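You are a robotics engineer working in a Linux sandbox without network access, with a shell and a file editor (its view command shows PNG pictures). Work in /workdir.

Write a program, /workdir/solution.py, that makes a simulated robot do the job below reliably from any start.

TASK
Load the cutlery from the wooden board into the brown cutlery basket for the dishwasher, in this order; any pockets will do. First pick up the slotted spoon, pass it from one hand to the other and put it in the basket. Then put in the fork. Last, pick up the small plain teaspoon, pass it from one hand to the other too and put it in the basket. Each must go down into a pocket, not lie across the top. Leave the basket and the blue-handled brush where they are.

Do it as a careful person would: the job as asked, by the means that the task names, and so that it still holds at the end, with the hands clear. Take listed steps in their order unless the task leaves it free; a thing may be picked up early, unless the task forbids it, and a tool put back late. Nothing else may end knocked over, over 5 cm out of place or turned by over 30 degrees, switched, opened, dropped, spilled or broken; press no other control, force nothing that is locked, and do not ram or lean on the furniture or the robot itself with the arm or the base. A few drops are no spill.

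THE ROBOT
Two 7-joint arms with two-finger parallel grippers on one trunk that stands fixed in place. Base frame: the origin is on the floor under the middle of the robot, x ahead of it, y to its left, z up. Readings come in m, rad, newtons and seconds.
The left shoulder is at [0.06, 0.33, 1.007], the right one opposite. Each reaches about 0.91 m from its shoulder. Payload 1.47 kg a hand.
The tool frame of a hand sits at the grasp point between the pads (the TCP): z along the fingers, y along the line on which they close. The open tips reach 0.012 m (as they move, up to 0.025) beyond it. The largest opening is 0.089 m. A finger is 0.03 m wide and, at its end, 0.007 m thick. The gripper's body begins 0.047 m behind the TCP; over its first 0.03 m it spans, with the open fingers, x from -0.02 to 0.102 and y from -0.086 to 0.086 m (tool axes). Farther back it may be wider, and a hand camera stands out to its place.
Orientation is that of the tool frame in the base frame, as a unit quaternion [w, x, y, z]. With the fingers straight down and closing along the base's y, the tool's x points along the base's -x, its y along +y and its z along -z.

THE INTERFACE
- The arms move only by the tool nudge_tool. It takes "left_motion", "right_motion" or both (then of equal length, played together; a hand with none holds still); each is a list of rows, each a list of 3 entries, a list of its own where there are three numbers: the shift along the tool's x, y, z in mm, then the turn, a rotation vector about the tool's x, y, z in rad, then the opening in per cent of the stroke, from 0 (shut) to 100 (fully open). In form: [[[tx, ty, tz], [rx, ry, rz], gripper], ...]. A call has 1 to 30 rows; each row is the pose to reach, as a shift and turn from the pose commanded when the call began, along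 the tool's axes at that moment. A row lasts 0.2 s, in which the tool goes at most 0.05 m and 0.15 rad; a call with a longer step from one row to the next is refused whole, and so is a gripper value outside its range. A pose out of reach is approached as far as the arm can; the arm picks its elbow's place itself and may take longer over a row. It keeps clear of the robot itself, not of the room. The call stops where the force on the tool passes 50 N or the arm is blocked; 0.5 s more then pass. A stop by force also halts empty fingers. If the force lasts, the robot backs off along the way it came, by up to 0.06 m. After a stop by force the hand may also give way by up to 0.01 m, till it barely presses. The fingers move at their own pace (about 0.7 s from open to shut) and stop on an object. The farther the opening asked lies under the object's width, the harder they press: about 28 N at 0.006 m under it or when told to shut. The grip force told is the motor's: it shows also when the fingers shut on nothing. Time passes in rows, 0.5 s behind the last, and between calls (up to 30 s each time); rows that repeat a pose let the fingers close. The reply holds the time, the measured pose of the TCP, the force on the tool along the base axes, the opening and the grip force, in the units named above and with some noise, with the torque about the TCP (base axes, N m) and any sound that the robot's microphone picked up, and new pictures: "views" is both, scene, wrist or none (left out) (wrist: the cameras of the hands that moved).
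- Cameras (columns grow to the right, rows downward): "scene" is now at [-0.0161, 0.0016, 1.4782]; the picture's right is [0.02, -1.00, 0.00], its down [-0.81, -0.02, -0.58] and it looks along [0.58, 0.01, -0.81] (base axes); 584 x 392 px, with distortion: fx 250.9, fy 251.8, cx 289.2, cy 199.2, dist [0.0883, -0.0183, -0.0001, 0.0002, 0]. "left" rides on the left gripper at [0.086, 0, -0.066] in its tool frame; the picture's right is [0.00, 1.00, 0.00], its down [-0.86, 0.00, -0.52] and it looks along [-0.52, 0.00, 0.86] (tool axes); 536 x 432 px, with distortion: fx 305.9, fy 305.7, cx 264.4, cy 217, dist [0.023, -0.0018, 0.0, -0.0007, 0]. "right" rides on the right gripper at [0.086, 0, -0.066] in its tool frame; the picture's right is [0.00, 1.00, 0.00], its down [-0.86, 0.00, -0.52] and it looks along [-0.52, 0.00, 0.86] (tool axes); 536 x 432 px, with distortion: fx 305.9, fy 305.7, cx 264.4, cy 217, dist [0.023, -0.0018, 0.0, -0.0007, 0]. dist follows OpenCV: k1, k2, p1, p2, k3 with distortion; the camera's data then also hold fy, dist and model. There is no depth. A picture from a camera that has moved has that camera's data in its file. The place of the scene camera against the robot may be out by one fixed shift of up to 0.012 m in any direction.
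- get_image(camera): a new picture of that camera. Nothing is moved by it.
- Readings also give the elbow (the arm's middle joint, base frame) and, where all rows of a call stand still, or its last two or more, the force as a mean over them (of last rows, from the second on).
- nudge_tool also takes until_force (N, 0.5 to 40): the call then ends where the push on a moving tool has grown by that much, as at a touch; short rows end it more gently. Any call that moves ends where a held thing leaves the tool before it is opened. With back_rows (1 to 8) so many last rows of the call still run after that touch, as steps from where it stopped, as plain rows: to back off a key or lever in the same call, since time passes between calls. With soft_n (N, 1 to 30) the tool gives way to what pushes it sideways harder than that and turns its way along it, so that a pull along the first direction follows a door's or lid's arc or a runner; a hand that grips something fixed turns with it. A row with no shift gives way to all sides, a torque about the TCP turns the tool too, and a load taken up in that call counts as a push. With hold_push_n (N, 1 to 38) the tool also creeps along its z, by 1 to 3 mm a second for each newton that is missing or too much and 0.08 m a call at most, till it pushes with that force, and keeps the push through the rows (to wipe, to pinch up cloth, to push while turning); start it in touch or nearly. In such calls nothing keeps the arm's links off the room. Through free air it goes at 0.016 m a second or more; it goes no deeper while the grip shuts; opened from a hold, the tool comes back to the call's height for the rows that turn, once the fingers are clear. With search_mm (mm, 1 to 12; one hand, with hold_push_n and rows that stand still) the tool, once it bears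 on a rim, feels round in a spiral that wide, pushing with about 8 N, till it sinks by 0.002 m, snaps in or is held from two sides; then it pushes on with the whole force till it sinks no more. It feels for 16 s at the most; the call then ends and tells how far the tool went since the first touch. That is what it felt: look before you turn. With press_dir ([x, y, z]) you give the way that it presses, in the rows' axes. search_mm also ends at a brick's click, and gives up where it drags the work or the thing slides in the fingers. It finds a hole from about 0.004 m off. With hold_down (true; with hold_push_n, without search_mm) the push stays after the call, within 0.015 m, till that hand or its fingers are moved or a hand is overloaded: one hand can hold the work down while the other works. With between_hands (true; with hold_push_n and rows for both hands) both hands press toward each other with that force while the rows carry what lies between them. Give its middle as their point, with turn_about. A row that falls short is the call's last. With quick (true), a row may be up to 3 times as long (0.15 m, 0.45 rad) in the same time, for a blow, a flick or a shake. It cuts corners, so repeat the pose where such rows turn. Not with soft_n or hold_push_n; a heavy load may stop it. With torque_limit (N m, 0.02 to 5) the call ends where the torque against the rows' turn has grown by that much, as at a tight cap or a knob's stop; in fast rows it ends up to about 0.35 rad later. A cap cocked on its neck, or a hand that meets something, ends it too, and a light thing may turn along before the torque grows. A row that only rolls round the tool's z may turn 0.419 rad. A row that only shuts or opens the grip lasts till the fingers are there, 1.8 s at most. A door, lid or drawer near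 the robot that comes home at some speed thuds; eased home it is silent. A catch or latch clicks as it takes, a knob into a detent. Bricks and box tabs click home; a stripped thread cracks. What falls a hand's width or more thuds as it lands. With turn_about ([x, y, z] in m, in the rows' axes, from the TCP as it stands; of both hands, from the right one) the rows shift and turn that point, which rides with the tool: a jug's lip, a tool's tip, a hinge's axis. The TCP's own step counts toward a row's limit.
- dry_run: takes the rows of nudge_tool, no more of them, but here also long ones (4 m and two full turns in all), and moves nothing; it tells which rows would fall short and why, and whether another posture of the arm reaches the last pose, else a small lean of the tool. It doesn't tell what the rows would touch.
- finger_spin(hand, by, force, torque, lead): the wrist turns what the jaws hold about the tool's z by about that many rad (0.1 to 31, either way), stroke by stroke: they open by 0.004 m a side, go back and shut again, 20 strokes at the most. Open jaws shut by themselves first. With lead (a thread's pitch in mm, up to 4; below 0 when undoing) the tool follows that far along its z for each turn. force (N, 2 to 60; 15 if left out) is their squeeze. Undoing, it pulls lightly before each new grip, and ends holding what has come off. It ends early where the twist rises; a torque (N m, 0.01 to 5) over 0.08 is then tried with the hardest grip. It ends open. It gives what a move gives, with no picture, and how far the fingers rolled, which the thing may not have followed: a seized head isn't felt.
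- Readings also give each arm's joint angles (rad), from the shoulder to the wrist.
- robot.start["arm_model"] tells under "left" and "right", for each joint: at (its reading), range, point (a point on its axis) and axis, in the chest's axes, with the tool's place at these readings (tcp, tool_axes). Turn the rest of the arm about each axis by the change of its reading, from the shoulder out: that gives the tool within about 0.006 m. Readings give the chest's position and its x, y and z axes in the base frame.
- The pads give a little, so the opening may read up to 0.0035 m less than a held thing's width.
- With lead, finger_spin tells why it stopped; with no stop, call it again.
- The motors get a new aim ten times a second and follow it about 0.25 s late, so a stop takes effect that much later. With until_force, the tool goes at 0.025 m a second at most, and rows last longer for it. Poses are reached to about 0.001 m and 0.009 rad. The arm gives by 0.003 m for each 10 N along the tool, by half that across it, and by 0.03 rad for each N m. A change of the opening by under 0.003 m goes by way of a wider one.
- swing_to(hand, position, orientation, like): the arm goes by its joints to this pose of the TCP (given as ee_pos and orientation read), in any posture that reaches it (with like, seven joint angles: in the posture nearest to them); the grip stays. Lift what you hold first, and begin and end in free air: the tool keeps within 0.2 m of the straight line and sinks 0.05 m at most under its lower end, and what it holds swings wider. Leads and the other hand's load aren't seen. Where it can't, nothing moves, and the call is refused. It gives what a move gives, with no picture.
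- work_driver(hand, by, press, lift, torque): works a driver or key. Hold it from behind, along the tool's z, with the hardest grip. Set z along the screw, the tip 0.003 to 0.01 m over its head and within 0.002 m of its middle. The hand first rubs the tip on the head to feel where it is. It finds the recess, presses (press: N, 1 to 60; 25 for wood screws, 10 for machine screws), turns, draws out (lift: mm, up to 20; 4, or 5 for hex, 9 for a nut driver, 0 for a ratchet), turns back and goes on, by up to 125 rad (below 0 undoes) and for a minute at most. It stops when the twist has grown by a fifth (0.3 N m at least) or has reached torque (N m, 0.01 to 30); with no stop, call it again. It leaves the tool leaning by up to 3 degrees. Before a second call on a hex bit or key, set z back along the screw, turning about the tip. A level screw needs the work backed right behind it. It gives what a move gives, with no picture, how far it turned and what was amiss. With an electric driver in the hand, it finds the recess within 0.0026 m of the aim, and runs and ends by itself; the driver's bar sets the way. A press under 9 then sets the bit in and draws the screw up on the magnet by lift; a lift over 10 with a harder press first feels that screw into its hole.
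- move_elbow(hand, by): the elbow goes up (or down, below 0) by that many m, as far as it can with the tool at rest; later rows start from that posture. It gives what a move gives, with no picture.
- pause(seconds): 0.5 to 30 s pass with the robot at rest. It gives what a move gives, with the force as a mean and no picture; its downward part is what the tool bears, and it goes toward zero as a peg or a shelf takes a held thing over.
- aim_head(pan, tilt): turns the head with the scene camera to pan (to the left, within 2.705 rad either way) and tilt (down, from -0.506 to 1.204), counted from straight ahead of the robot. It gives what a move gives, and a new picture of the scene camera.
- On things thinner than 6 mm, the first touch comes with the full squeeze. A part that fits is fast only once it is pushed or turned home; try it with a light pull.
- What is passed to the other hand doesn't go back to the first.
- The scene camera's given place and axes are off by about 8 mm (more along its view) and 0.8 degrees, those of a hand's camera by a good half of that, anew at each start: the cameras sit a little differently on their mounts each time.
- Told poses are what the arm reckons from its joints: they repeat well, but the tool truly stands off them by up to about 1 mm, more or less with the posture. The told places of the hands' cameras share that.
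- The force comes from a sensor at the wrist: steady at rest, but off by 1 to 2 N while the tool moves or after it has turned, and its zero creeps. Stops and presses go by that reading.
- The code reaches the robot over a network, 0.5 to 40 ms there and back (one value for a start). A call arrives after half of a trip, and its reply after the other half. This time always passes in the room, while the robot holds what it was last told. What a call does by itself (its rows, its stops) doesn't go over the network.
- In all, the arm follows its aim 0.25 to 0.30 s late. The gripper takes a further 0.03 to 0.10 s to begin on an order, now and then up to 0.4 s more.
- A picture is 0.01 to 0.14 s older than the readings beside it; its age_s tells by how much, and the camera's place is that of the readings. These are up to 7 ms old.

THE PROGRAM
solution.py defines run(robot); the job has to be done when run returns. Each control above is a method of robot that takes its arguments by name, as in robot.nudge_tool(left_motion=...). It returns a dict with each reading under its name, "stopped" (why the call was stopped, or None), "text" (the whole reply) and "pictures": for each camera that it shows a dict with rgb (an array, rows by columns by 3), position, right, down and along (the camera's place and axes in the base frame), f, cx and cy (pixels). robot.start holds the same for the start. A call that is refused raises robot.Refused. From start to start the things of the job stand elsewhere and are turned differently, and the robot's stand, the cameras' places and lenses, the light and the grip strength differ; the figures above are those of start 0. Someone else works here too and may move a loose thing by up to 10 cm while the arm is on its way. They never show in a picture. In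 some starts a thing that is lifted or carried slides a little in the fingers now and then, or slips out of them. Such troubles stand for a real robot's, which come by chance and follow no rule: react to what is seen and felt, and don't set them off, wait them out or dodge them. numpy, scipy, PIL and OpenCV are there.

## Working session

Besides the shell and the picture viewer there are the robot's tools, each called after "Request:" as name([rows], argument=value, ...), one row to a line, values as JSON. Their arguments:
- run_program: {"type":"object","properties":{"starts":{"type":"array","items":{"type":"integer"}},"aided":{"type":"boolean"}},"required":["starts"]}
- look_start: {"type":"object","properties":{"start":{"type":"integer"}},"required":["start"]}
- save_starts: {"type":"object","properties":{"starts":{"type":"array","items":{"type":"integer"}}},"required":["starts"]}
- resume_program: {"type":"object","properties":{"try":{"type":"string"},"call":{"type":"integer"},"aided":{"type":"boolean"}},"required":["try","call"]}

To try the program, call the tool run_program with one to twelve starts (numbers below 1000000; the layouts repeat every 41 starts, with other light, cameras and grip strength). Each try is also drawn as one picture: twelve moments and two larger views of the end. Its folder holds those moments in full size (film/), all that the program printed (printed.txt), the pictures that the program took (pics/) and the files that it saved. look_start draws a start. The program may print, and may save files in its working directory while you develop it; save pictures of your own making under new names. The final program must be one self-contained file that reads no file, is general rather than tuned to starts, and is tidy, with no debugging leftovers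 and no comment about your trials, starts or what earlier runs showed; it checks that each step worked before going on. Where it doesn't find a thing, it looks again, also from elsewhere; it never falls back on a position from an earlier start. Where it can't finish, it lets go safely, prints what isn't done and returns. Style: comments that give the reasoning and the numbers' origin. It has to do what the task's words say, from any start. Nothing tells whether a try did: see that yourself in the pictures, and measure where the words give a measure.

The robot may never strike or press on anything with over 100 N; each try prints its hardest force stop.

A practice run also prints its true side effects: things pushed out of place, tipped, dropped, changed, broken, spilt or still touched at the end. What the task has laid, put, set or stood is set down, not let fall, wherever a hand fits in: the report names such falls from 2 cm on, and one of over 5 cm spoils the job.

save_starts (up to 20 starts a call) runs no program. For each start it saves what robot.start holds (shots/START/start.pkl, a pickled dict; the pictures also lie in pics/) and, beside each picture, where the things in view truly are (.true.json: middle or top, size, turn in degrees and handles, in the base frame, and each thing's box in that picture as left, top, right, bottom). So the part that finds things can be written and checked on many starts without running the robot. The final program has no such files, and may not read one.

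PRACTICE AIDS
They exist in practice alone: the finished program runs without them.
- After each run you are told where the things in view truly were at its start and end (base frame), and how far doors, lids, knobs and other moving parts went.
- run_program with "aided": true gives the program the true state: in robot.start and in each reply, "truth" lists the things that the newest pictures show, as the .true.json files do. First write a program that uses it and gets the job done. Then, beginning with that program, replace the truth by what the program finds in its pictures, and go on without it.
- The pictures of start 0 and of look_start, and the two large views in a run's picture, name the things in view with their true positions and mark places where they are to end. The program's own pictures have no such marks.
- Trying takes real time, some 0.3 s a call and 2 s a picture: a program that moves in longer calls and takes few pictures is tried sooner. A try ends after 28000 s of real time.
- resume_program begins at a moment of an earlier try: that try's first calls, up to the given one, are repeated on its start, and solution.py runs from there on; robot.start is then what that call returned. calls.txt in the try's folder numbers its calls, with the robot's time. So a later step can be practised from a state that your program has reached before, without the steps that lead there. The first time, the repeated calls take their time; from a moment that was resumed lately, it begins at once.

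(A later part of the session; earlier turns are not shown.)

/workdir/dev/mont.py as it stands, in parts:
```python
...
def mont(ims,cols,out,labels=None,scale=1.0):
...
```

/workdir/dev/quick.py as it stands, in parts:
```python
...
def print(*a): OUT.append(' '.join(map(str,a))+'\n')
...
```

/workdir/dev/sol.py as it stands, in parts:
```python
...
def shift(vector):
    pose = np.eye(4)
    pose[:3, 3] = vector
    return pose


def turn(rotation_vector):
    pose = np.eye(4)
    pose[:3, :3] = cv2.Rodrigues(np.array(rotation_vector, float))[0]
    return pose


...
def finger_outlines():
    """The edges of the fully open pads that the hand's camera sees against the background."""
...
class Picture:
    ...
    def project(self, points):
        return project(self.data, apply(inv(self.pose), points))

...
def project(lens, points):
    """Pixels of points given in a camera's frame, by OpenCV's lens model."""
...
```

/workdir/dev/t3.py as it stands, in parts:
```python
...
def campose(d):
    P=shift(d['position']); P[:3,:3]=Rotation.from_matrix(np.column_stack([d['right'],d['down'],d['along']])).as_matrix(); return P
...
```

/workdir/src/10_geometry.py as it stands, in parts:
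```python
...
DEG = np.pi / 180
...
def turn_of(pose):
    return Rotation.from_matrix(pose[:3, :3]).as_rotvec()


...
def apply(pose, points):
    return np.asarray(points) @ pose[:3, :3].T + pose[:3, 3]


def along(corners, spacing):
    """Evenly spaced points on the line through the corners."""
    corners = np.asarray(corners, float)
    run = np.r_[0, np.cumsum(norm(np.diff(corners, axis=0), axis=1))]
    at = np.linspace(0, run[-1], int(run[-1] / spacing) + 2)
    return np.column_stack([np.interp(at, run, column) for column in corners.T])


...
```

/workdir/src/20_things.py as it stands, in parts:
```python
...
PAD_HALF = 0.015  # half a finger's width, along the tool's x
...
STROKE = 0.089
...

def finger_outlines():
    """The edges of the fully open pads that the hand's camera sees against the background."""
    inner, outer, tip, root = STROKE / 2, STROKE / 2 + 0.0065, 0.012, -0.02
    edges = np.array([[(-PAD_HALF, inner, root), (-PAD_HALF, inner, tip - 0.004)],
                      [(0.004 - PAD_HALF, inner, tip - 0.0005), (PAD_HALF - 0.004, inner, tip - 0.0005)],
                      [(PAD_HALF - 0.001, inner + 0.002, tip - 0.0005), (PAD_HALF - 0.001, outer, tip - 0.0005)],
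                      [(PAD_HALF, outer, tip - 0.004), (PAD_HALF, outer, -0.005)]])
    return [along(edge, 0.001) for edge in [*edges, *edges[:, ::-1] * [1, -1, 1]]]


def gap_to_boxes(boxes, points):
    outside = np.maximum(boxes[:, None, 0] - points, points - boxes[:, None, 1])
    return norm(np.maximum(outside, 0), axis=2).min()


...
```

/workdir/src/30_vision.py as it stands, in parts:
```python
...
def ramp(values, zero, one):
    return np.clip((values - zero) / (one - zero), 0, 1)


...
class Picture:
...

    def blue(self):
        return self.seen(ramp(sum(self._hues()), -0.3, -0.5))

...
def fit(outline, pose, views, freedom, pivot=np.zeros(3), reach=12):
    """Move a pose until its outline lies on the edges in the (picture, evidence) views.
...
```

```bash
cd /workdir && cat dev/quick.py dev/show.py dev/mont.py dev/data.py dev/t3.py dev/calib.py
```

```text
OUT=[]
def print(*a): OUT.append(' '.join(map(str,a))+'\n')
import pickle
class Rec:
    def __init__(s,r): s._r=r; s.start=r.start; s.Refused=r.Refused; s.log=[('start',{},r.start)]; s.T={}; s.note(r.start)
    def note(s,rep):
        for t in rep.get('truth',[]): s.T[t['name']]=t
    def __getattr__(s,n):
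        f=getattr(s._r,n)
        def g(**kw):
            rep=f(**kw); s.log.append((n,kw,rep)); s.note(rep); return rep
        return g
def run(robot):
    robot=Rec(robot)
    try: quick(robot)
    except Exception:
        import traceback; print(traceback.format_exc())
    finally: pickle.dump(robot.log,open('log.pkl','wb')); open('out.txt','w').write(''.join(OUT))
def quick(robot):
    rd=dict(robot.start); L,R=Arm(robot,'left',rd),Arm(robot,'right',rd)
    def lying(p):
        t=robot.T[p.name]; return shift([*t['centre'][:2],0.88 if t['foot_top_z'][0]>0.874 else 0.868])@turn(Z*t['yaw']*DEG)@shift(-X*p.length/2)
    def basket():
        t=robot.T['cutlery basket']; return shift([*t['centre'][:2],1.001])@turn(Z*(t['yaw']+90)*DEG)
    c=np.array(robot.T['teaspoon']['centre']); board=shift([c[0]+0.02,c[1]+0.01,0.88])@turn(Z*np.pi/2)
    used={}
    def obst(p):
        o=[apply(basket(),BASKET_POINTS),along([[c[0]-0.1,c[1]-0.12,0.92],[c[0]+0.15,c[1]-0.12,0.92]],0.02)]
        for q in PIECES:
            if q is p: continue
            if q in used.values():
                k=[k for k in used if used[k] is q][0]
                o+=[apply(basket(),POCKETS[k]+along(rectangle(POCKET_HALF*f,q.length-0.135),0.012)) for f in (0.5,1.3)]
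            else: o.append(apply(lying(q),q.outline[::2]))
        return np.vstack(o)
    def say(tag,a,p,cam=None):
        if cam: robot.get_image(camera=cam)
        t=robot.T[p.name]; fresh=any(x['name']==p.name for x in robot.log[-1][2].get('truth',[]))
        print(f"{len(robot.log)-1:3d} t={rd['t']:.1f} {p.name[:4]} {tag:8s} {a.side[0]} w={a.opening*1000:.1f} in tool",np.round(apply(inv(a.pose),t['centre'])*1000) if fresh else '?','z',t['foot_top_z'],'tilt',t['tilt'],'F',a.force)
    def park(a): a.travel(shift([0.3,0.5*np.sign(a.shoulder[1]),1.2])@fingers_down(0),0.92,obst(None))
    park(L); park(R)
    for p in PIECES:
        passed=not p.passed
        for attempt in range(4):
            a=None
            try:
                robot.get_image(camera='scene')
                for k in range(3):
                    was=lying(p)
                    g=cheapest(itertools.chain(*[grips(x,p,was,p.ends if passed else p.neck,obst(p)) for x in ([L] if passed else [R])]))
                    if g is None: print('NO GRIP',robot.T[p.name]); return
                    a,pose,op=g
                    a.travel(shift(Z*0.05)@pose,0.88,obst(None),opening=op); robot.get_image(camera=a.side)
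                    if norm(lying(p)-was)<0.01: break
                    print('MOVED',p.name,np.round(lying(p)[:3,3]-was[:3,3],3),robot.T[p.name])
                a.move(shift(Z*0.012)@pose); a.touch(shift(-Z*0.008)@pose,force=3); a.grip(0)
                hold=inv(a.pose)@lying(p); say('shut',a,p,a.side)
                a.move(shift(Z*0.05)@a.pose); say('lift',a,p)
                if not passed:
                    giving,side=cheapest(meetings(R,L,p,hold,board,basket(),obst(p)))
                    R.travel(giving,0.88,obst(p),apply(hold,p.outline[::4])); say('meet',a,p,'right')
                    tk=taking_pose(p,R.pose@hold,TAKE_DEPTH,side)
                    L.travel(tk@shift(-TAKE_RUN_UP*Z),0.88,obst(p),opening=TAKE_OPENING); robot.get_image(camera='left'); say('lineup',a,p,'right')
                    L.move(tk,step=0.015); say('in',a,p,'right')
                    L.grip(0); say('both',R,p); say('both',L,p)
                    R.grip(0.03); passed=True; a=L
                    R.move(R.pose@shift(-0.05*Z)); say('given',L,p,'right');robot.get_image(camera='left'); say('given',L,p)
                    hold=inv(tk)@giving@hold
                w=cheapest(lowerings(a,p,hold,a.opening,basket(),[k for k in range(8) if k not in used],obst(p)))
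                if w is None: print('NO WAY IN'); return
                k,path=w
                a.travel(path[0],0.88,obst(p),apply(hold,p.outline[::4])); say('over',a,p,a.side)
                a.move(path[1]); hit=a.touch(*path[2:],shift(-0.012*Z)@path[-1],force=2,step=0.005)
                print('   pocket',k,'hit',hit,'dz',np.round(a.pose[2,3]-path[-1][2,3],4),'tool z',np.round(a.pose[:3,2],2)); say('down',a,p)
                a.grip(a.opening+RELEASE_PLAY); say('open',a,p); used[k]=p
                a.move(shift(0.03*Z)@a.pose@shift(-0.05*Z),shift(0.08*Z)@a.pose@shift(-0.06*Z)); say('away',a,p,a.side); park(a); park(R)
                break
            except Setback as e:
                print('SETBACK',len(robot.log)-1,rd['t'],e,'at',np.round(a.pose[:3,3],3)); robot.pause(seconds=0.5); robot.get_image(camera='scene'); print('   ',robot.T[p.name])
                park(L); park(R)
import pickle,sys,numpy as np
L=pickle.load(open(f'/workdir/runs/{sys.argv[1]}/log.pkl','rb'))
a,b=int(sys.argv[2]),int(sys.argv[3]); name=sys.argv[4] if len(sys.argv)>4 else None
for i,(n,kw,r) in enumerate(L):
    if not a<=i<=b: continue
    h='left' if 'left_motion' in kw or kw.get('hand')=='left' else 'right'
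    s=f"{i} {n[:5]} "+str({k:(len(v) if k.endswith('motion') else v) for k,v in kw.items()})
    if 't' in r: s+=f" t={r['t']} p={r[h+'_ee_pos']} w={r[h+'_grip_width']} g={r[h+'_grasp_force']} F={r[h+'_wrist_force']} q={np.round(r[h+'_joint angles'],1).tolist()}"
    ex={k:v for k,v in r.items() if 'joints allow' not in k and not k.startswith(('stopped in','left_','right_','chest','head','t','pictures','arm_model')) and v is not None}
    if ex: s+=' '+str(ex)
    if name: s+=' '+str([(t['centre'],t['yaw'],t['tilt']) for t in r.get('truth',[]) if t['name'].startswith(name)])
    print(s)
import sys,cv2,numpy as np,os
def mont(ims,cols,out,labels=None,scale=1.0):
    ims=[cv2.imread(i) if isinstance(i,str) else i.copy() for i in ims]
    ims=[cv2.cvtColor(i,cv2.COLOR_GRAY2BGR) if i.ndim==2 else i for i in ims]
    if scale!=1: ims=[cv2.resize(i,None,fx=scale,fy=scale,interpolation=cv2.INTER_AREA if scale<1 else cv2.INTER_CUBIC) for i in ims]
    h=max(i.shape[0] for i in ims); w=max(i.shape[1] for i in ims)
    rows=(len(ims)+cols-1)//cols
    M=np.zeros((rows*h,cols*w,3),np.uint8)
    for k,i in enumerate(ims):
        if labels: cv2.putText(i,str(labels[k]),(3,14),0,0.5,(0,0,255),1)
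        M[k//cols*h:k//cols*h+i.shape[0],k%cols*w:k%cols*w+i.shape[1]]=i
    cv2.imwrite(out,M)
if __name__=='__main__':
    fs=sys.argv[3:]
    mont(fs,int(sys.argv[1]),'/workdir/tmp/m.png',[os.path.basename(f)[:-4] for f in fs],float(sys.argv[2]))
import json,pickle,numpy as np
def start(i):
    T={}
    for c in ['scene','left','right']:
        for t in json.load(open(f'/workdir/shots/{i}/pics/000_{c}.true.json'))['things']: T[t['name']]=t
    c=T['teaspoon']['centre']; T.setdefault('large wooden board',{'centre':[c[0]+0.02,c[1]+0.01,0.874],'yaw':-90})
    return pickle.load(open(f'/workdir/shots/{i}/start.pkl','rb')),T
from sol import *
from data import start
from mont import mont
import time
def campose(d):
    P=shift(d['position']); P[:3,:3]=Rotation.from_matrix(np.column_stack([d['right'],d['down'],d['along']])).as_matrix(); return P
def draw(p,outl,pose,im=None,col=(255,0,0)):
    im=np.ascontiguousarray(p.data['rgb']).copy() if im is None else im
    for l in outl(apply(inv(pose),p.pose[:3,3])): cv2.polylines(im,[np.int32(16*p.project(apply(pose,l)))],False,col,1,cv2.LINE_AA,4)
    return im
def ev(e):
    im=cv2.cvtColor(np.uint8(np.nan_to_num(e)*255),cv2.COLOR_GRAY2BGR); im[np.isnan(e)]=(90,30,0); return im
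if __name__=='__main__':
  ims=[]
  for i in range(20):
    s,T=start(i)
    B=shift([*T['large wooden board']['centre'][:2],0.88])@turn(Z*np.pi/2); K=shift([*T['cutlery basket']['centre'][:2],1.001])@turn(Z*(T['cutlery basket']['yaw']+90)*DEG)
    d=s['pictures']['scene']; p=Picture(d,campose(d),colour_cast(d['rgb']))
    t0=time.time()
    b,sb=find_box(p,p.wood(),BOARD_HALF,0.88,0.012,np.array([0.6,0.1]),0.9)
    k,sk=find_box(p,p.basket(),BASKET_FOOT_HALF,1.001,0.133,np.array([0.6,0.1]),0.9)
    e=lambda a,b: (np.round((a-b)[:3,3]*1000).tolist(),round(wrap(2*(yaw_of(a[:,0])-yaw_of(b[:,0])))/2/DEG,1))
    print(i,np.round(colour_cast(d['rgb']),2),'board',*e(b,B),round(sb,2),'basket',*e(k,K),round(sk,2),round(time.time()-t0,2))
    if i in(0,4,8,10,12,18): ims+=[ev(p.wood()),ev(p.basket())]
  mont(ims,4,'../tmp/m.png',scale=0.6)
from cam import *
from base0 import *
from mont import mont
from scipy.optimize import least_squares
L=pickle.load(open('../runs/005_start4/log.pkl','rb'))
def rays(p,uv):
    K=np.array([[p['f'],0,p['cx']],[0,p['fy'],p['cy']],[0,0,1]])
    n=cv2.undistortPoints(np.asarray(uv,float).reshape(-1,1,2),K,p['dist']).reshape(-1,2)
    return np.c_[n,np.ones(len(n))]
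def fix(p,x):
    A=np.column_stack([p['right'],p['down'],p['along']]); q=dict(p)
    q['position']=p['position']+A@x[:3]; A=A@Rot.from_rotvec(x[3:6]).as_matrix()
    q['right'],q['down'],q['along']=A.T; return q
def hit(p,r,z):
    d=r@np.array([p['right'],p['down'],p['along']]); return p['position']+d*((z-p['position'][2])/d[:,2:3])
if __name__=='__main__':
  out={}
  for h in ('right','left'):
    P=[r['pictures'][h] for t,r in L if t in('cal','teaspoon','fork','slotted spoon') and h in r['pictures']]
    sift=cv2.SIFT_create(contrastThreshold=0.006)
    F=[]
    for p in P:
        res=0.0007; ra=(0.37,0.8); rb=(-0.36,0.19)
        im=plane(p,[0,0,0.88],[1,0,0],[0,1,0],ra,rb,res)
        f=im.astype(float); m=((f[...,0]-f[...,2])/(f.sum(-1)+30)>0.07).astype(np.uint8); m=cv2.erode(m,np.ones((25,25)))
        k,d=sift.detectAndCompute(cv2.cvtColor(im,cv2.COLOR_RGB2GRAY),m)
        X=np.array([[ra[0]+a.pt[0]*res,rb[0]+a.pt[1]*res,0.88] for a in k])
        F.append((X,d,rays(p,project(p,X))))
    M=[]
    for i in range(len(P)):
        for j in range(i):
            m=cv2.BFMatcher(crossCheck=True).match(F[i][1],F[j][1])
            a=np.array([[x.queryIdx,x.trainIdx] for x in m if x.distance<220 and np.linalg.norm(F[i][0][x.queryIdx]-F[j][0][x.trainIdx])<0.02])
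            if len(a)>8: M.append((i,j,F[i][2][a[:,0]],F[j][2][a[:,1]]))
    def res(x):
        Q=[fix(p,x) for p in P]
        return np.concatenate([(hit(Q[i],a,x[6])-hit(Q[j],b,x[6]))[:,:2].ravel() for i,j,a,b in M])*1000
    s=least_squares(res,[0,0,0,0,0,0,0.88],loss='soft_l1',f_scale=0.5,x_scale=0.001)
    print(h,len(M),len(s.fun),np.round(s.x*1000,2),np.median(abs(s.fun)),np.median(abs(res(np.array([0,0,0,0,0,0,.88])))))
    out[h]=s.x
  pickle.dump(out,open('cal4.pkl','wb'))
  for t,r in L[:12]:
    if t=='cal':
        p=r['pictures']['right'];R=quat2R(r['right_orientation']);o=np.array(r['right_ee_pos'])
        print(np.round(R.T@(p['position']-o),4),np.round(R.T@p['along'],4),p['age_s'])
```

View /workdir/start0/pics/000_scene.png

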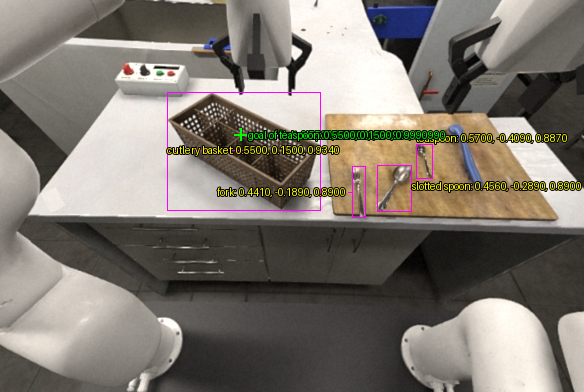

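View /workdir/runs/007_start5/film.png

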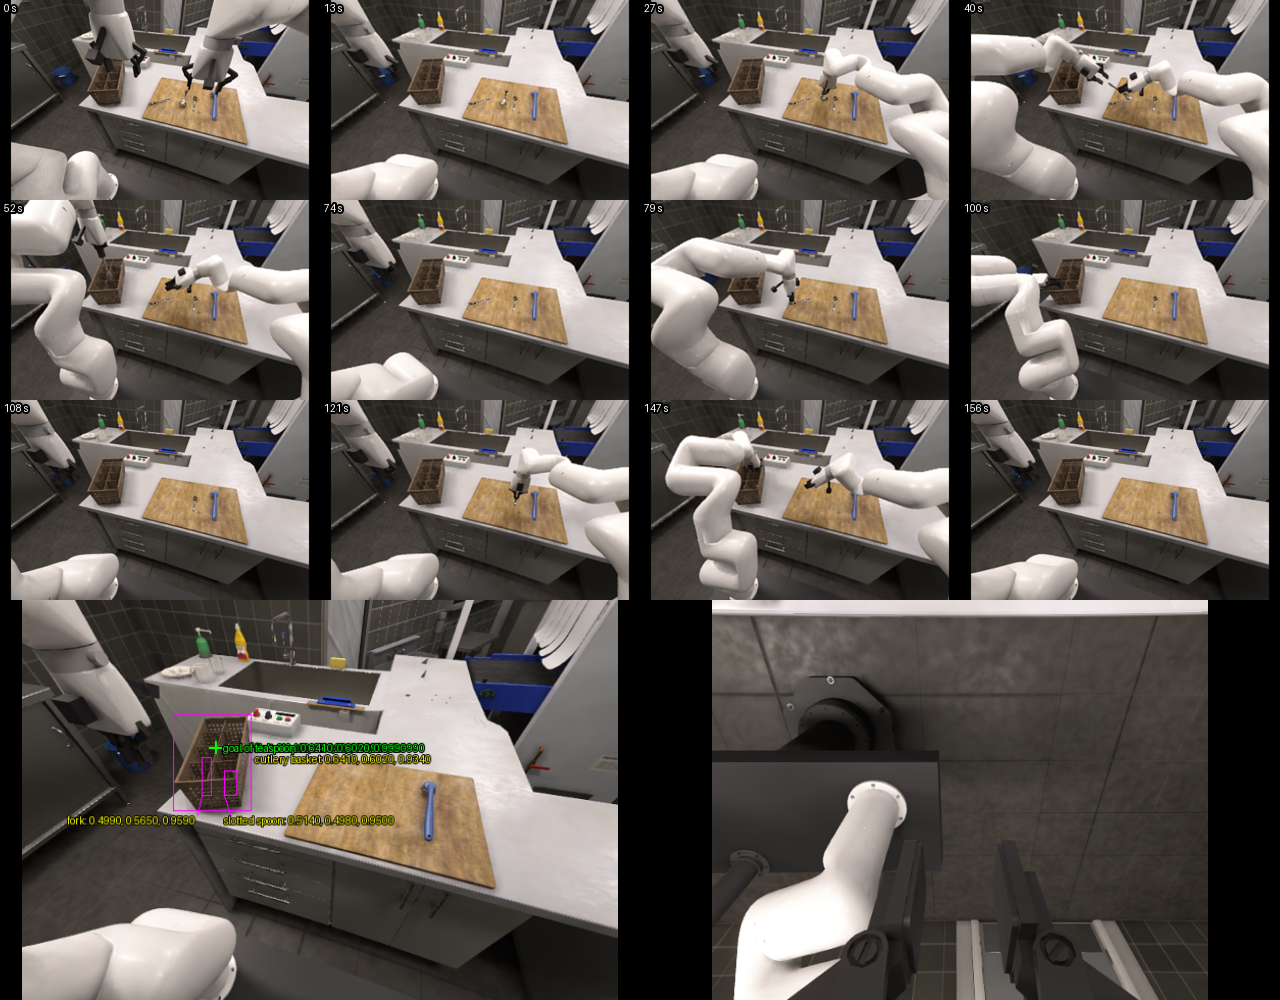

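```bash
cd /workdir && ls runs/005_start4/pics | grep png | tr '\n' ' '; python3 dev/mont.py 4 0.7 $(ls runs/005_start4/pics/*.png | head -24)
```

```text
000_left.png 000_right.png 000_scene.png 004_right.png 006_right.png 009_right.png 012_right.png 014_right.png 017_right.png 019_right.png 022_right.png 025_right.png 029_right.png 032_right.png 036_right.png 040_right.png 044_right.png 048_right.png 053_right.png 059_left.png 063_left.png 066_left.png 070_left.png 073_left.png 076_left.png 079_left.png 081_left.png 084_left.png 086_left.png 091_left.png 093_left.png 096_left.png 098_left.png 101_left.png 104_left.png 
```

View /workdir/tmp/m.png

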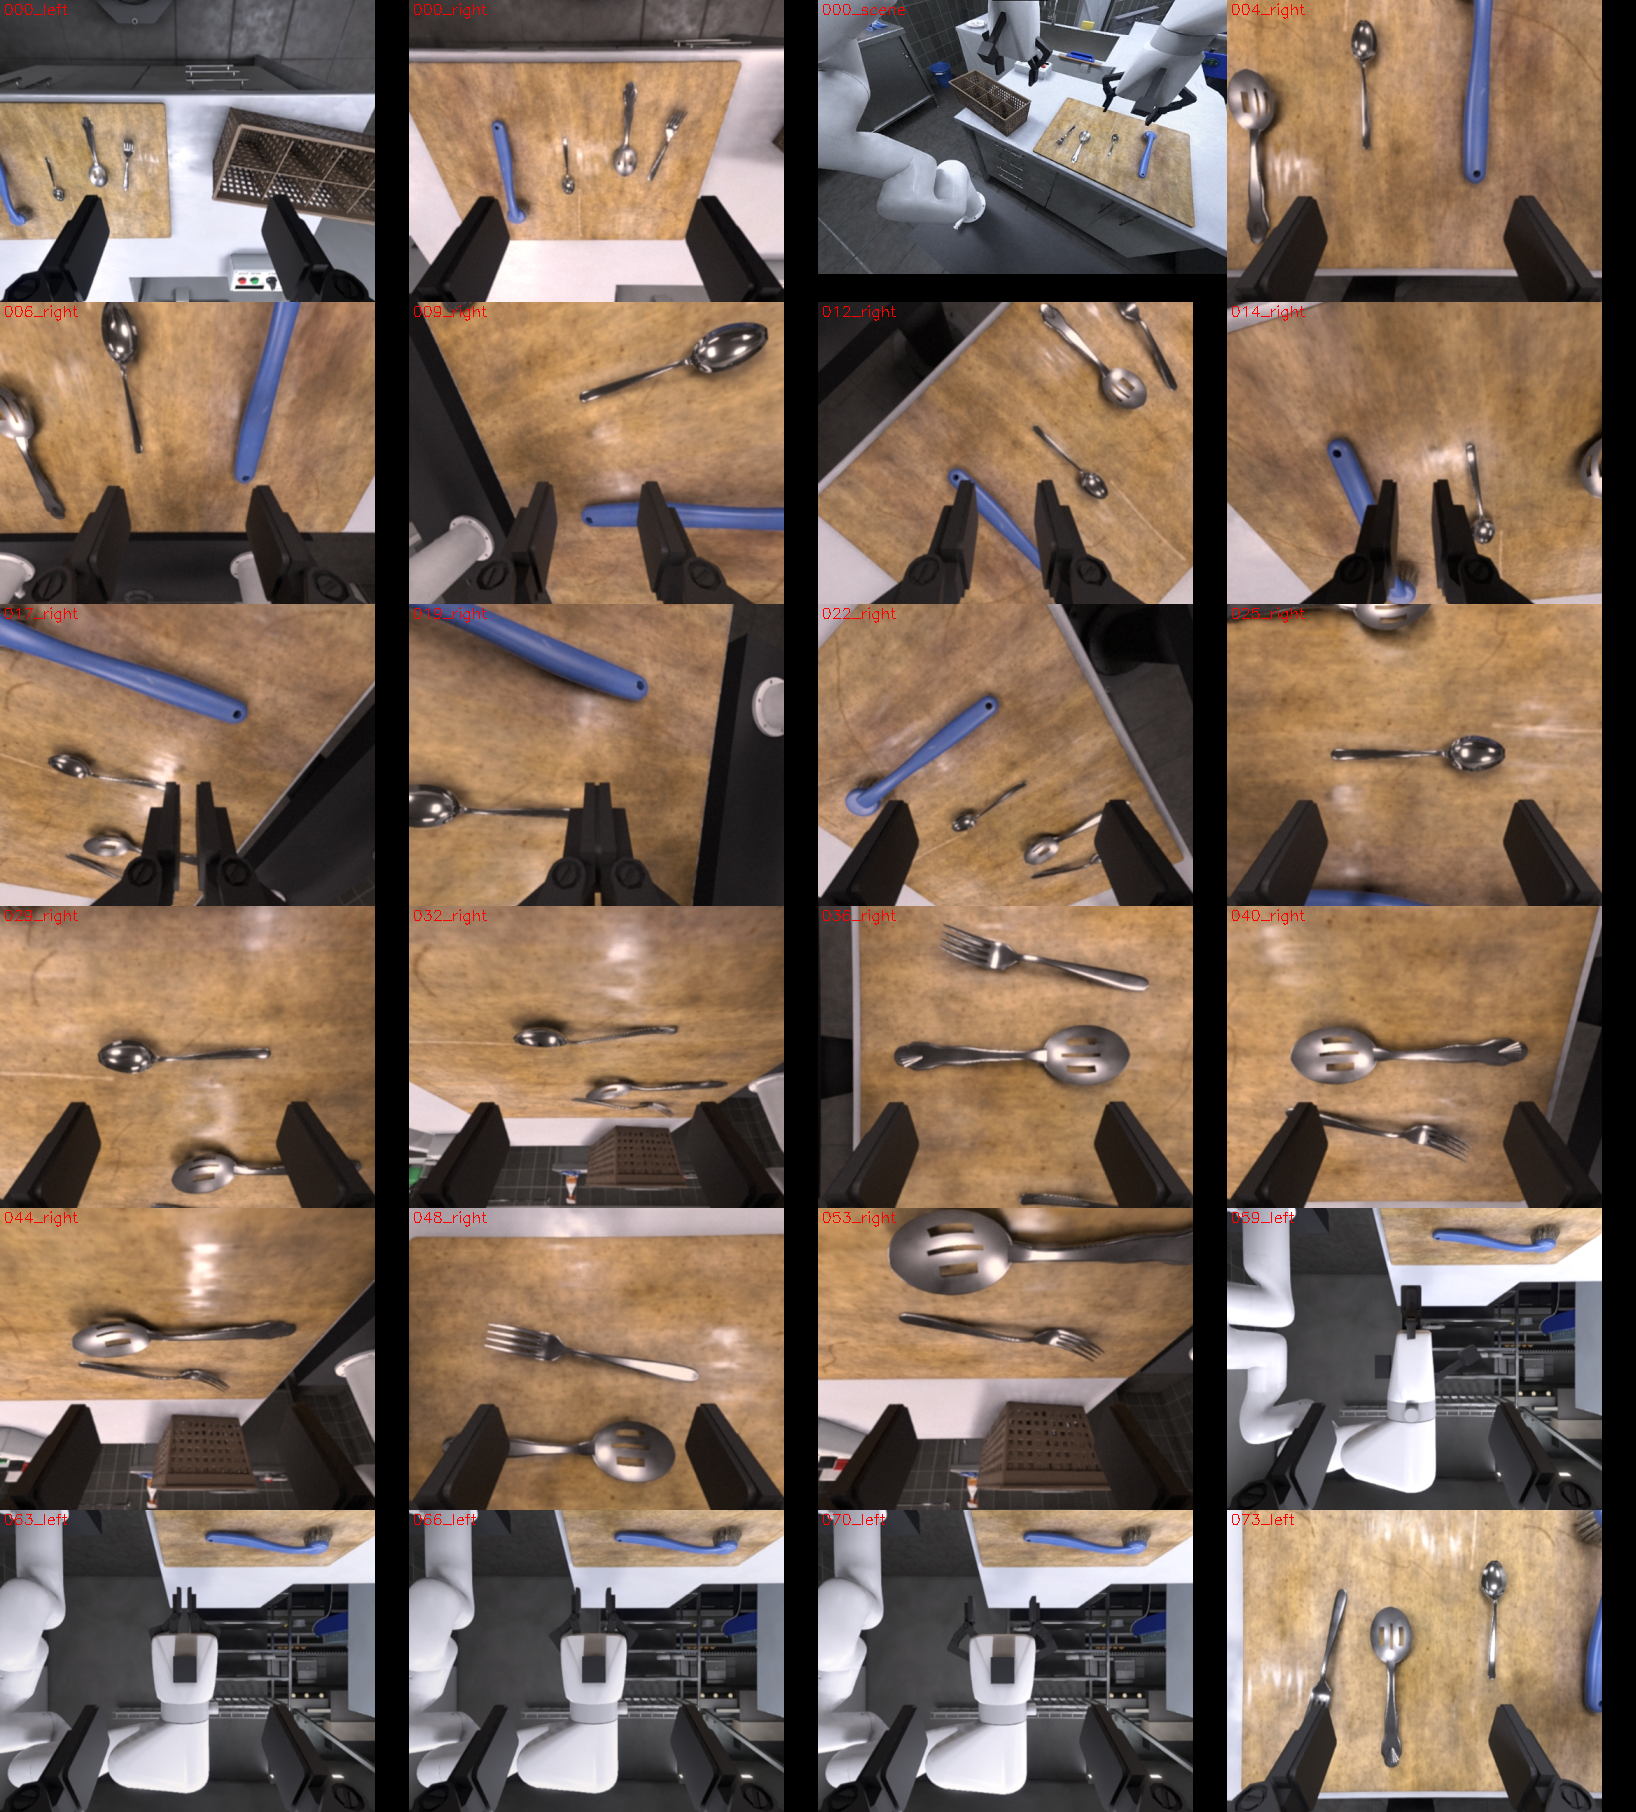

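```bash
cd /workdir/dev && cat > mk.sh <<'E'
#!/bin/sh
cd /workdir && cat src/*.py > dev/sol.py
E
chmod +x mk.sh && ./mk.sh && cat > t4.py <<'E'
from t3 import *
import pickle
L=pickle.load(open('../runs/005_start4/log.pkl','rb')); cal=pickle.load(open('cal4.pkl','rb'))
def toolpose(r,h):
    w,x,y,z=r[h+'_orientation']; P=shift(r[h+'_ee_pos']); P[:3,:3]=Rotation.from_quat([x,y,z,w]).as_matrix(); return P
ims=[]
rd={}
for t,r in L:
    rd.update(r)
    for h in ('left','right'):
        if h in r['pictures'] and rd[h+'_grip_width']>0.088 and t in('cal','teaspoon','fork','slotted spoon'):
            d=r['pictures'][h]; C=inv(toolpose(rd,h))@campose(d); Ct=C@shift(cal[h][:3])@turn(cal[h][3:6])
            p=Picture(d,Ct,np.ones(3))
            o=lambda eye: finger_outlines()
            if not any(k==h for k,_ in ims):
                big=cv2.resize(np.uint8(255*(d['rgb']/255)**0.6),None,fx=3,fy=3,interpolation=cv2.INTER_CUBIC)
                for l in finger_outlines():
                    q=p.project(l)*3+1; cv2.polylines(big,[np.int32(16*q)],False,(255,0,0),1,cv2.LINE_AA,4); cv2.circle(big,tuple(np.int32(q[0]).tolist()),3,(0,255,0))
                ims.append((h,big[780:,:,::-1]))
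print(cal)
mont([i for _,i in ims],1,'../tmp/m.png')
E
python3 t4.py
```

```text
{'right': array([-5.85952745e-04,  1.86535538e-03,  7.53658996e-03, -1.29809570e-03,
       -5.62447301e-03,  2.55737710e-03,  8.80408692e-01]), 'left': array([-1.16137352e-03, -7.62991382e-04, -8.56395401e-03, -5.08290574e-04,
        8.32278051e-03, -1.86280036e-03,  8.79666323e-01])}
```

View /workdir/tmp/m.png

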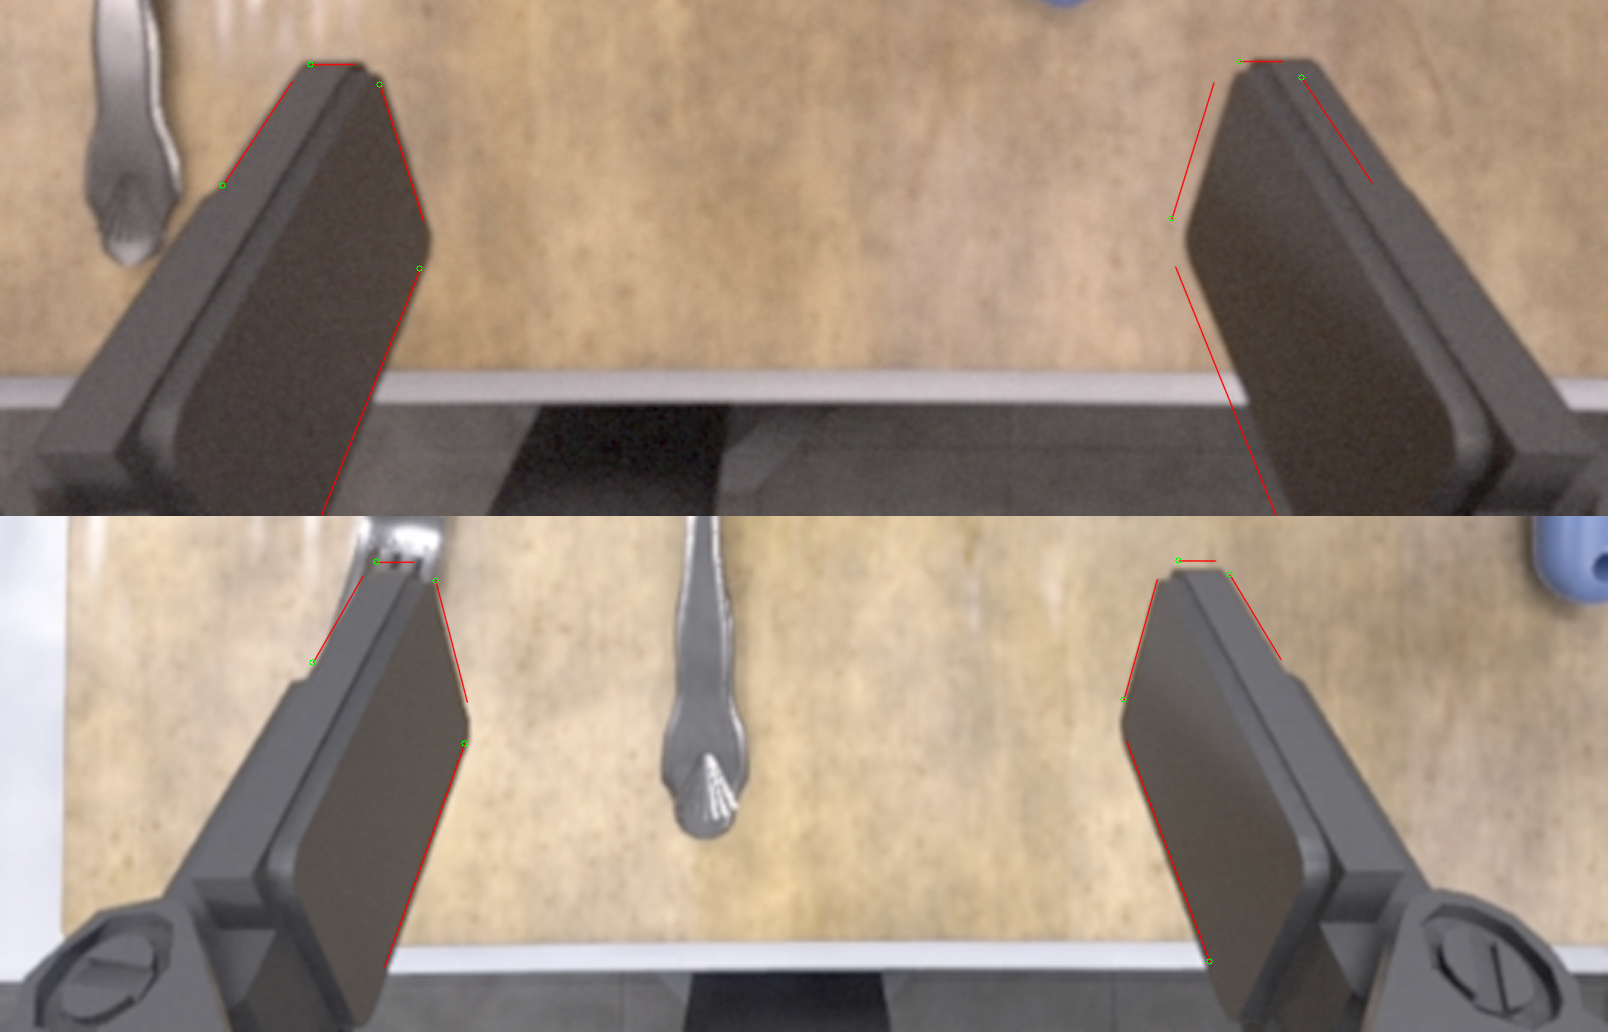

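```bash
cd /workdir && python3 - <<'E'
import re
p='src/20_things.py'; s=open(p).read()
a=s.index('def finger_outlines'); b=s.index('def gap_to_boxes')
s=s[:a]+'''def finger_outline(eye):
    """The edges of the fully open fingers that the hand's camera sees against the background."""
    inner, outer, tip = STROKE / 2, STROKE / 2 + 0.0065, 0.0115
    edges = np.array([[(-PAD_HALF, inner, -0.02), (-PAD_HALF, inner, 0.008)],
                      [(-0.011, inner, tip), (0.011, inner, tip)],
                      [(0.014, inner + 0.002, tip), (0.014, outer, tip)],
                      [(PAD_HALF, outer, 0.008), (PAD_HALF, outer, -0.005)]])
    return [along(edge, 0.0005) for edge in [*edges, *edges[:, ::-1] * [1, -1, 1]]]


'''+s[b:]
s=s.replace("for edge in [*edges, *edges[:, ::-1] * [1, -1, 1]]]","for edge in [*edges[:, ::-1], *edges * [1, -1, 1]]]")
open(p,'w').write(s)
p='src/30_vision.py'; s=open(p).read()
s=s.replace('''    def blue(self):''','''    def dark(self):
        return np.float32(ramp(self.rgb[..., 0], 170, 30))

    def blue(self):''')
open(p,'w').write(s)
E
cd dev && ./mk.sh && cat > t4.py <<'E'
from t3 import *
import pickle
np.set_printoptions(suppress=True,linewidth=200)
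def toolpose(r,h):
    w,x,y,z=r[h+'_orientation']; P=shift(r[h+'_ee_pos']); P[:3,:3]=Rotation.from_quat([x,y,z,w]).as_matrix(); return P
def vec(P): return np.r_[P[:3,3]*1000,turn_of(P)/DEG].round(1)
if __name__=='__main__':
  L=pickle.load(open('../runs/005_start4/log.pkl','rb')); cal=pickle.load(open('cal4.pkl','rb'))
  rd={}
  for t,r in L:
    rd.update(r)
    for h in ('left','right'):
        if h in r['pictures'] and rd[h+'_grip_width']>0.088 and t in('cal','teaspoon','fork','slotted spoon'):
            d=r['pictures'][h]; C=inv(toolpose(rd,h))@campose(d); Ct=C@shift(cal[h][:3])@turn(cal[h][3:6])
            p=Picture(d,C,np.ones(3))
            P,sc=fit(finger_outline,np.eye(4),[(p,p.dark())],(0.01,0.01,0.01,0.003,0.003,0.003),reach=40)
            Cf=inv(P)@C
            # error at a point 0.1 beyond the tcp
            e=apply(Cf@inv(Ct),[[0,0,0.025],[-0.05,0,0.1]])-[[0,0,0.025],[-0.05,0,0.1]]
            print(h,vec(inv(C)@Cf),round(sc,2),'true',vec(inv(C)@Ct),(e*1000).round(1).tolist())
E
python3 t4.py
```

```text
right [-2.5  2.9  9.4 -0.  -0.   0. ] 0.87 true [-0.6  1.9  7.5 -0.1 -0.3  0.1] [[-1.7, -1.2, 1.1], [-1.6, -0.7, 1.2]]
right [-0.8  3.1  8.8 -0.  -0.   0. ] 0.99 true [-0.6  1.9  7.5 -0.1 -0.3  0.1] [[-1.6, 0.5, 0.6], [-1.5, 1.0, 0.6]]
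right [-1.7  1.7  8.7 -0.  -0.   0. ] 0.94 true [-0.6  1.9  7.5 -0.1 -0.3  0.1] [[-0.4, -0.4, 1.1], [-0.3, 0.1, 1.2]]
right [-1.3  3.8  8.8 -0.   0.   0. ] 0.96 true [-0.6  1.9  7.5 -0.1 -0.3  0.1] [[-2.2, -0.0, 0.2], [-2.1, 0.5, 0.2]]
right [-1.   3.1  9.2 -0.   0.   0. ] 0.45 true [-0.6  1.9  7.5 -0.1 -0.3  0.1] [[-1.8, 0.3, 0.9], [-1.7, 0.8, 0.9]]
right [-1.8  1.6  8.6 -0.   0.   0. ] 0.99 true [-0.6  1.9  7.5 -0.1 -0.3  0.1] [[-0.2, -0.5, 1.2], [-0.1, 0.0, 1.2]]
right [-1.2  3.2  8.7 -0.   0.   0. ] 0.91 true [-0.6  1.9  7.5 -0.1 -0.3  0.1] [[-1.6, 0.1, 0.4], [-1.5, 0.6, 0.5]]
right [ 7.5  0.2 -8.4 -0.   0.   0. ] 0.32 true [-0.6  1.9  7.5 -0.1 -0.3  0.1] [[9.8, 8.9, -12.6], [9.9, 9.4, -12.6]]
right [-1.8  1.5  8.6 -0.   0.   0. ] 0.97 true [-0.6  1.9  7.5 -0.1 -0.3  0.1] [[-0.1, -0.6, 1.2], [-0.0, -0.0, 1.3]]
right [ 2.5  2.   2.7 -0.  -0.   0. ] 0.35 true [-0.6  1.9  7.5 -0.1 -0.3  0.1] [[2.5, 3.8, -4.2], [2.6, 4.3, -4.1]]
left [ 0.1 -1.6 -8.6 -0.   0.   0. ] 0.96 true [-1.2 -0.8 -8.6 -0.   0.5 -0.1] [[0.7, 0.1, 0.5], [0.8, -0.6, 0.5]]
left [-0.7  1.  -8.3 -0.   0.   0.1] 1.0 true [-1.2 -0.8 -8.6 -0.   0.5 -0.1] [[-1.6, -0.6, -0.7], [-1.5, -1.4, -0.7]]
```

```bash
cd /workdir/dev && sed -i "s|print(h,vec(inv(C)@Cf).*|print(h,vec(C),vec(Cf),round(sc,2),rd[h+'_ee_pos'],rd[h+'_orientation'],d['age_s'],'t' in r)|" t4.py && python3 t4.py; cat ../runs/005_start4/pics/004_right.json | head -50; sed -n 1,12p ../runs/005_start4/calls.txt | cut -c1-200
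```

```text
right [ 86.9   0.8 -66.5 -24.5 -24.3  87.6] [ 79.5  -1.6 -60.  -24.5 -24.3  87.6] 0.87 [0.4596, -0.1499, 1.0287] [0.0, 0.963, 0.001, 0.27] 0.032 True
right [ 86.9  -0.4 -66.3 -24.3 -24.4  87.7] [ 79.8  -1.2 -60.4 -24.3 -24.4  87.8] 0.99 [0.4703, -0.1907, 1.0767] [-0.042, -0.454, 0.89, -0.021] 0.024 True
right [ 86.    0.3 -66.7 -24.4 -24.5  87.6] [ 80.1  -1.4 -60.2 -24.5 -24.5  87.6] 0.94 [0.5695, -0.1355, 0.9653] [-0.189, 0.681, 0.682, 0.189] 0.047 True
right [ 87.5  -0.2 -66.  -24.3 -24.3  87.6] [ 79.8  -1.5 -60.5 -24.4 -24.3  87.7] 0.96 [0.5693, -0.0853, 0.9753] [0.07, 0.704, -0.703, 0.07] 0.042 True
right [ 87.4  -0.1 -66.5 -24.3 -24.5  87.6] [ 80.   -1.1 -60.3 -24.3 -24.5  87.7] 0.45 [0.5702, -0.1448, 0.9811] [0.176, -0.685, 0.685, 0.175] 0.023 True
right [ 85.9   0.1 -66.8 -24.5 -24.4  87.5] [ 80.   -1.7 -60.2 -24.5 -24.4  87.6] 0.99 [0.4895, -0.0157, 0.9692] [-0.191, 0.682, 0.68, 0.191] 0.017 True
right [ 87.3   0.  -66.2 -24.3 -24.5  87.7] [ 80.1  -1.2 -60.4 -24.3 -24.5  87.7] 0.91 [0.49, 0.0343, 0.9774] [0.069, 0.704, -0.703, 0.068] 0.04 True
right [ 86.9  -0.  -66.9 -24.3 -24.5  87.7] [ 91.1   7.5 -74.1 -24.3 -24.5  87.7] 0.32 [0.4898, -0.0247, 0.983] [-0.173, 0.686, -0.685, -0.175] 0.02 True
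right [ 85.7   0.4 -66.9 -24.4 -24.5  87.6] [ 80.   -1.5 -60.3 -24.4 -24.5  87.6] 0.97 [0.5248, 0.0588, 0.9687] [-0.19, 0.681, 0.681, 0.19] 0.028 True
right [ 87.3  -0.5 -66.9 -24.3 -24.3  87.7] [ 84.2   2.  -65.7 -24.3 -24.3  87.7] 0.35 [0.5247, 0.051, 0.9832] [-0.175, 0.685, -0.685, -0.176] 0.031 True
left [ 85.   -0.3 -66.5 -24.5 -24.4  87.6] [ 90.8  -0.2 -73.  -24.5 -24.4  87.7] 0.96 [0.4802, -0.0001, 1.0286] [0.001, 0.962, 0.001, 0.272] 0.02 True
left [ 87.6   0.8 -65.3 -24.4 -24.5  87.7] [ 91.    0.2 -73.  -24.4 -24.5  87.8] 1.0 [0.4771, -0.0258, 1.0764] [-0.049, -0.267, 0.962, -0.011] 0.022 True
{"position": [0.4992, -0.1506, 1.1307], "right": [0.0006, -1.0, 0.0021], "down": [-1.0, -0.0006, -0.0033], "along": [0.0033, -0.0021, -1.0], "f": 305.9, "cx": 264.4, "cy": 217.0, "fy": 305.7, "dist": [0.023, -0.0018, 0.0, -0.0007, 0], "model": "radial", "age_s": 0.032}1 4.4 s swing_to
2 7.6 s swing_to
3 9.4 s nudge_tool
4 11.7 s swing_to
5 13.5 s nudge_tool
6 15.8 s swing_to
7 17.6 s nudge_tool
8 19.6 s swing_to
9 21.4 s nudge_tool
10 22.7 s swing_to
11 24.5 s nudge_tool
12 29.7 s swing_to
```

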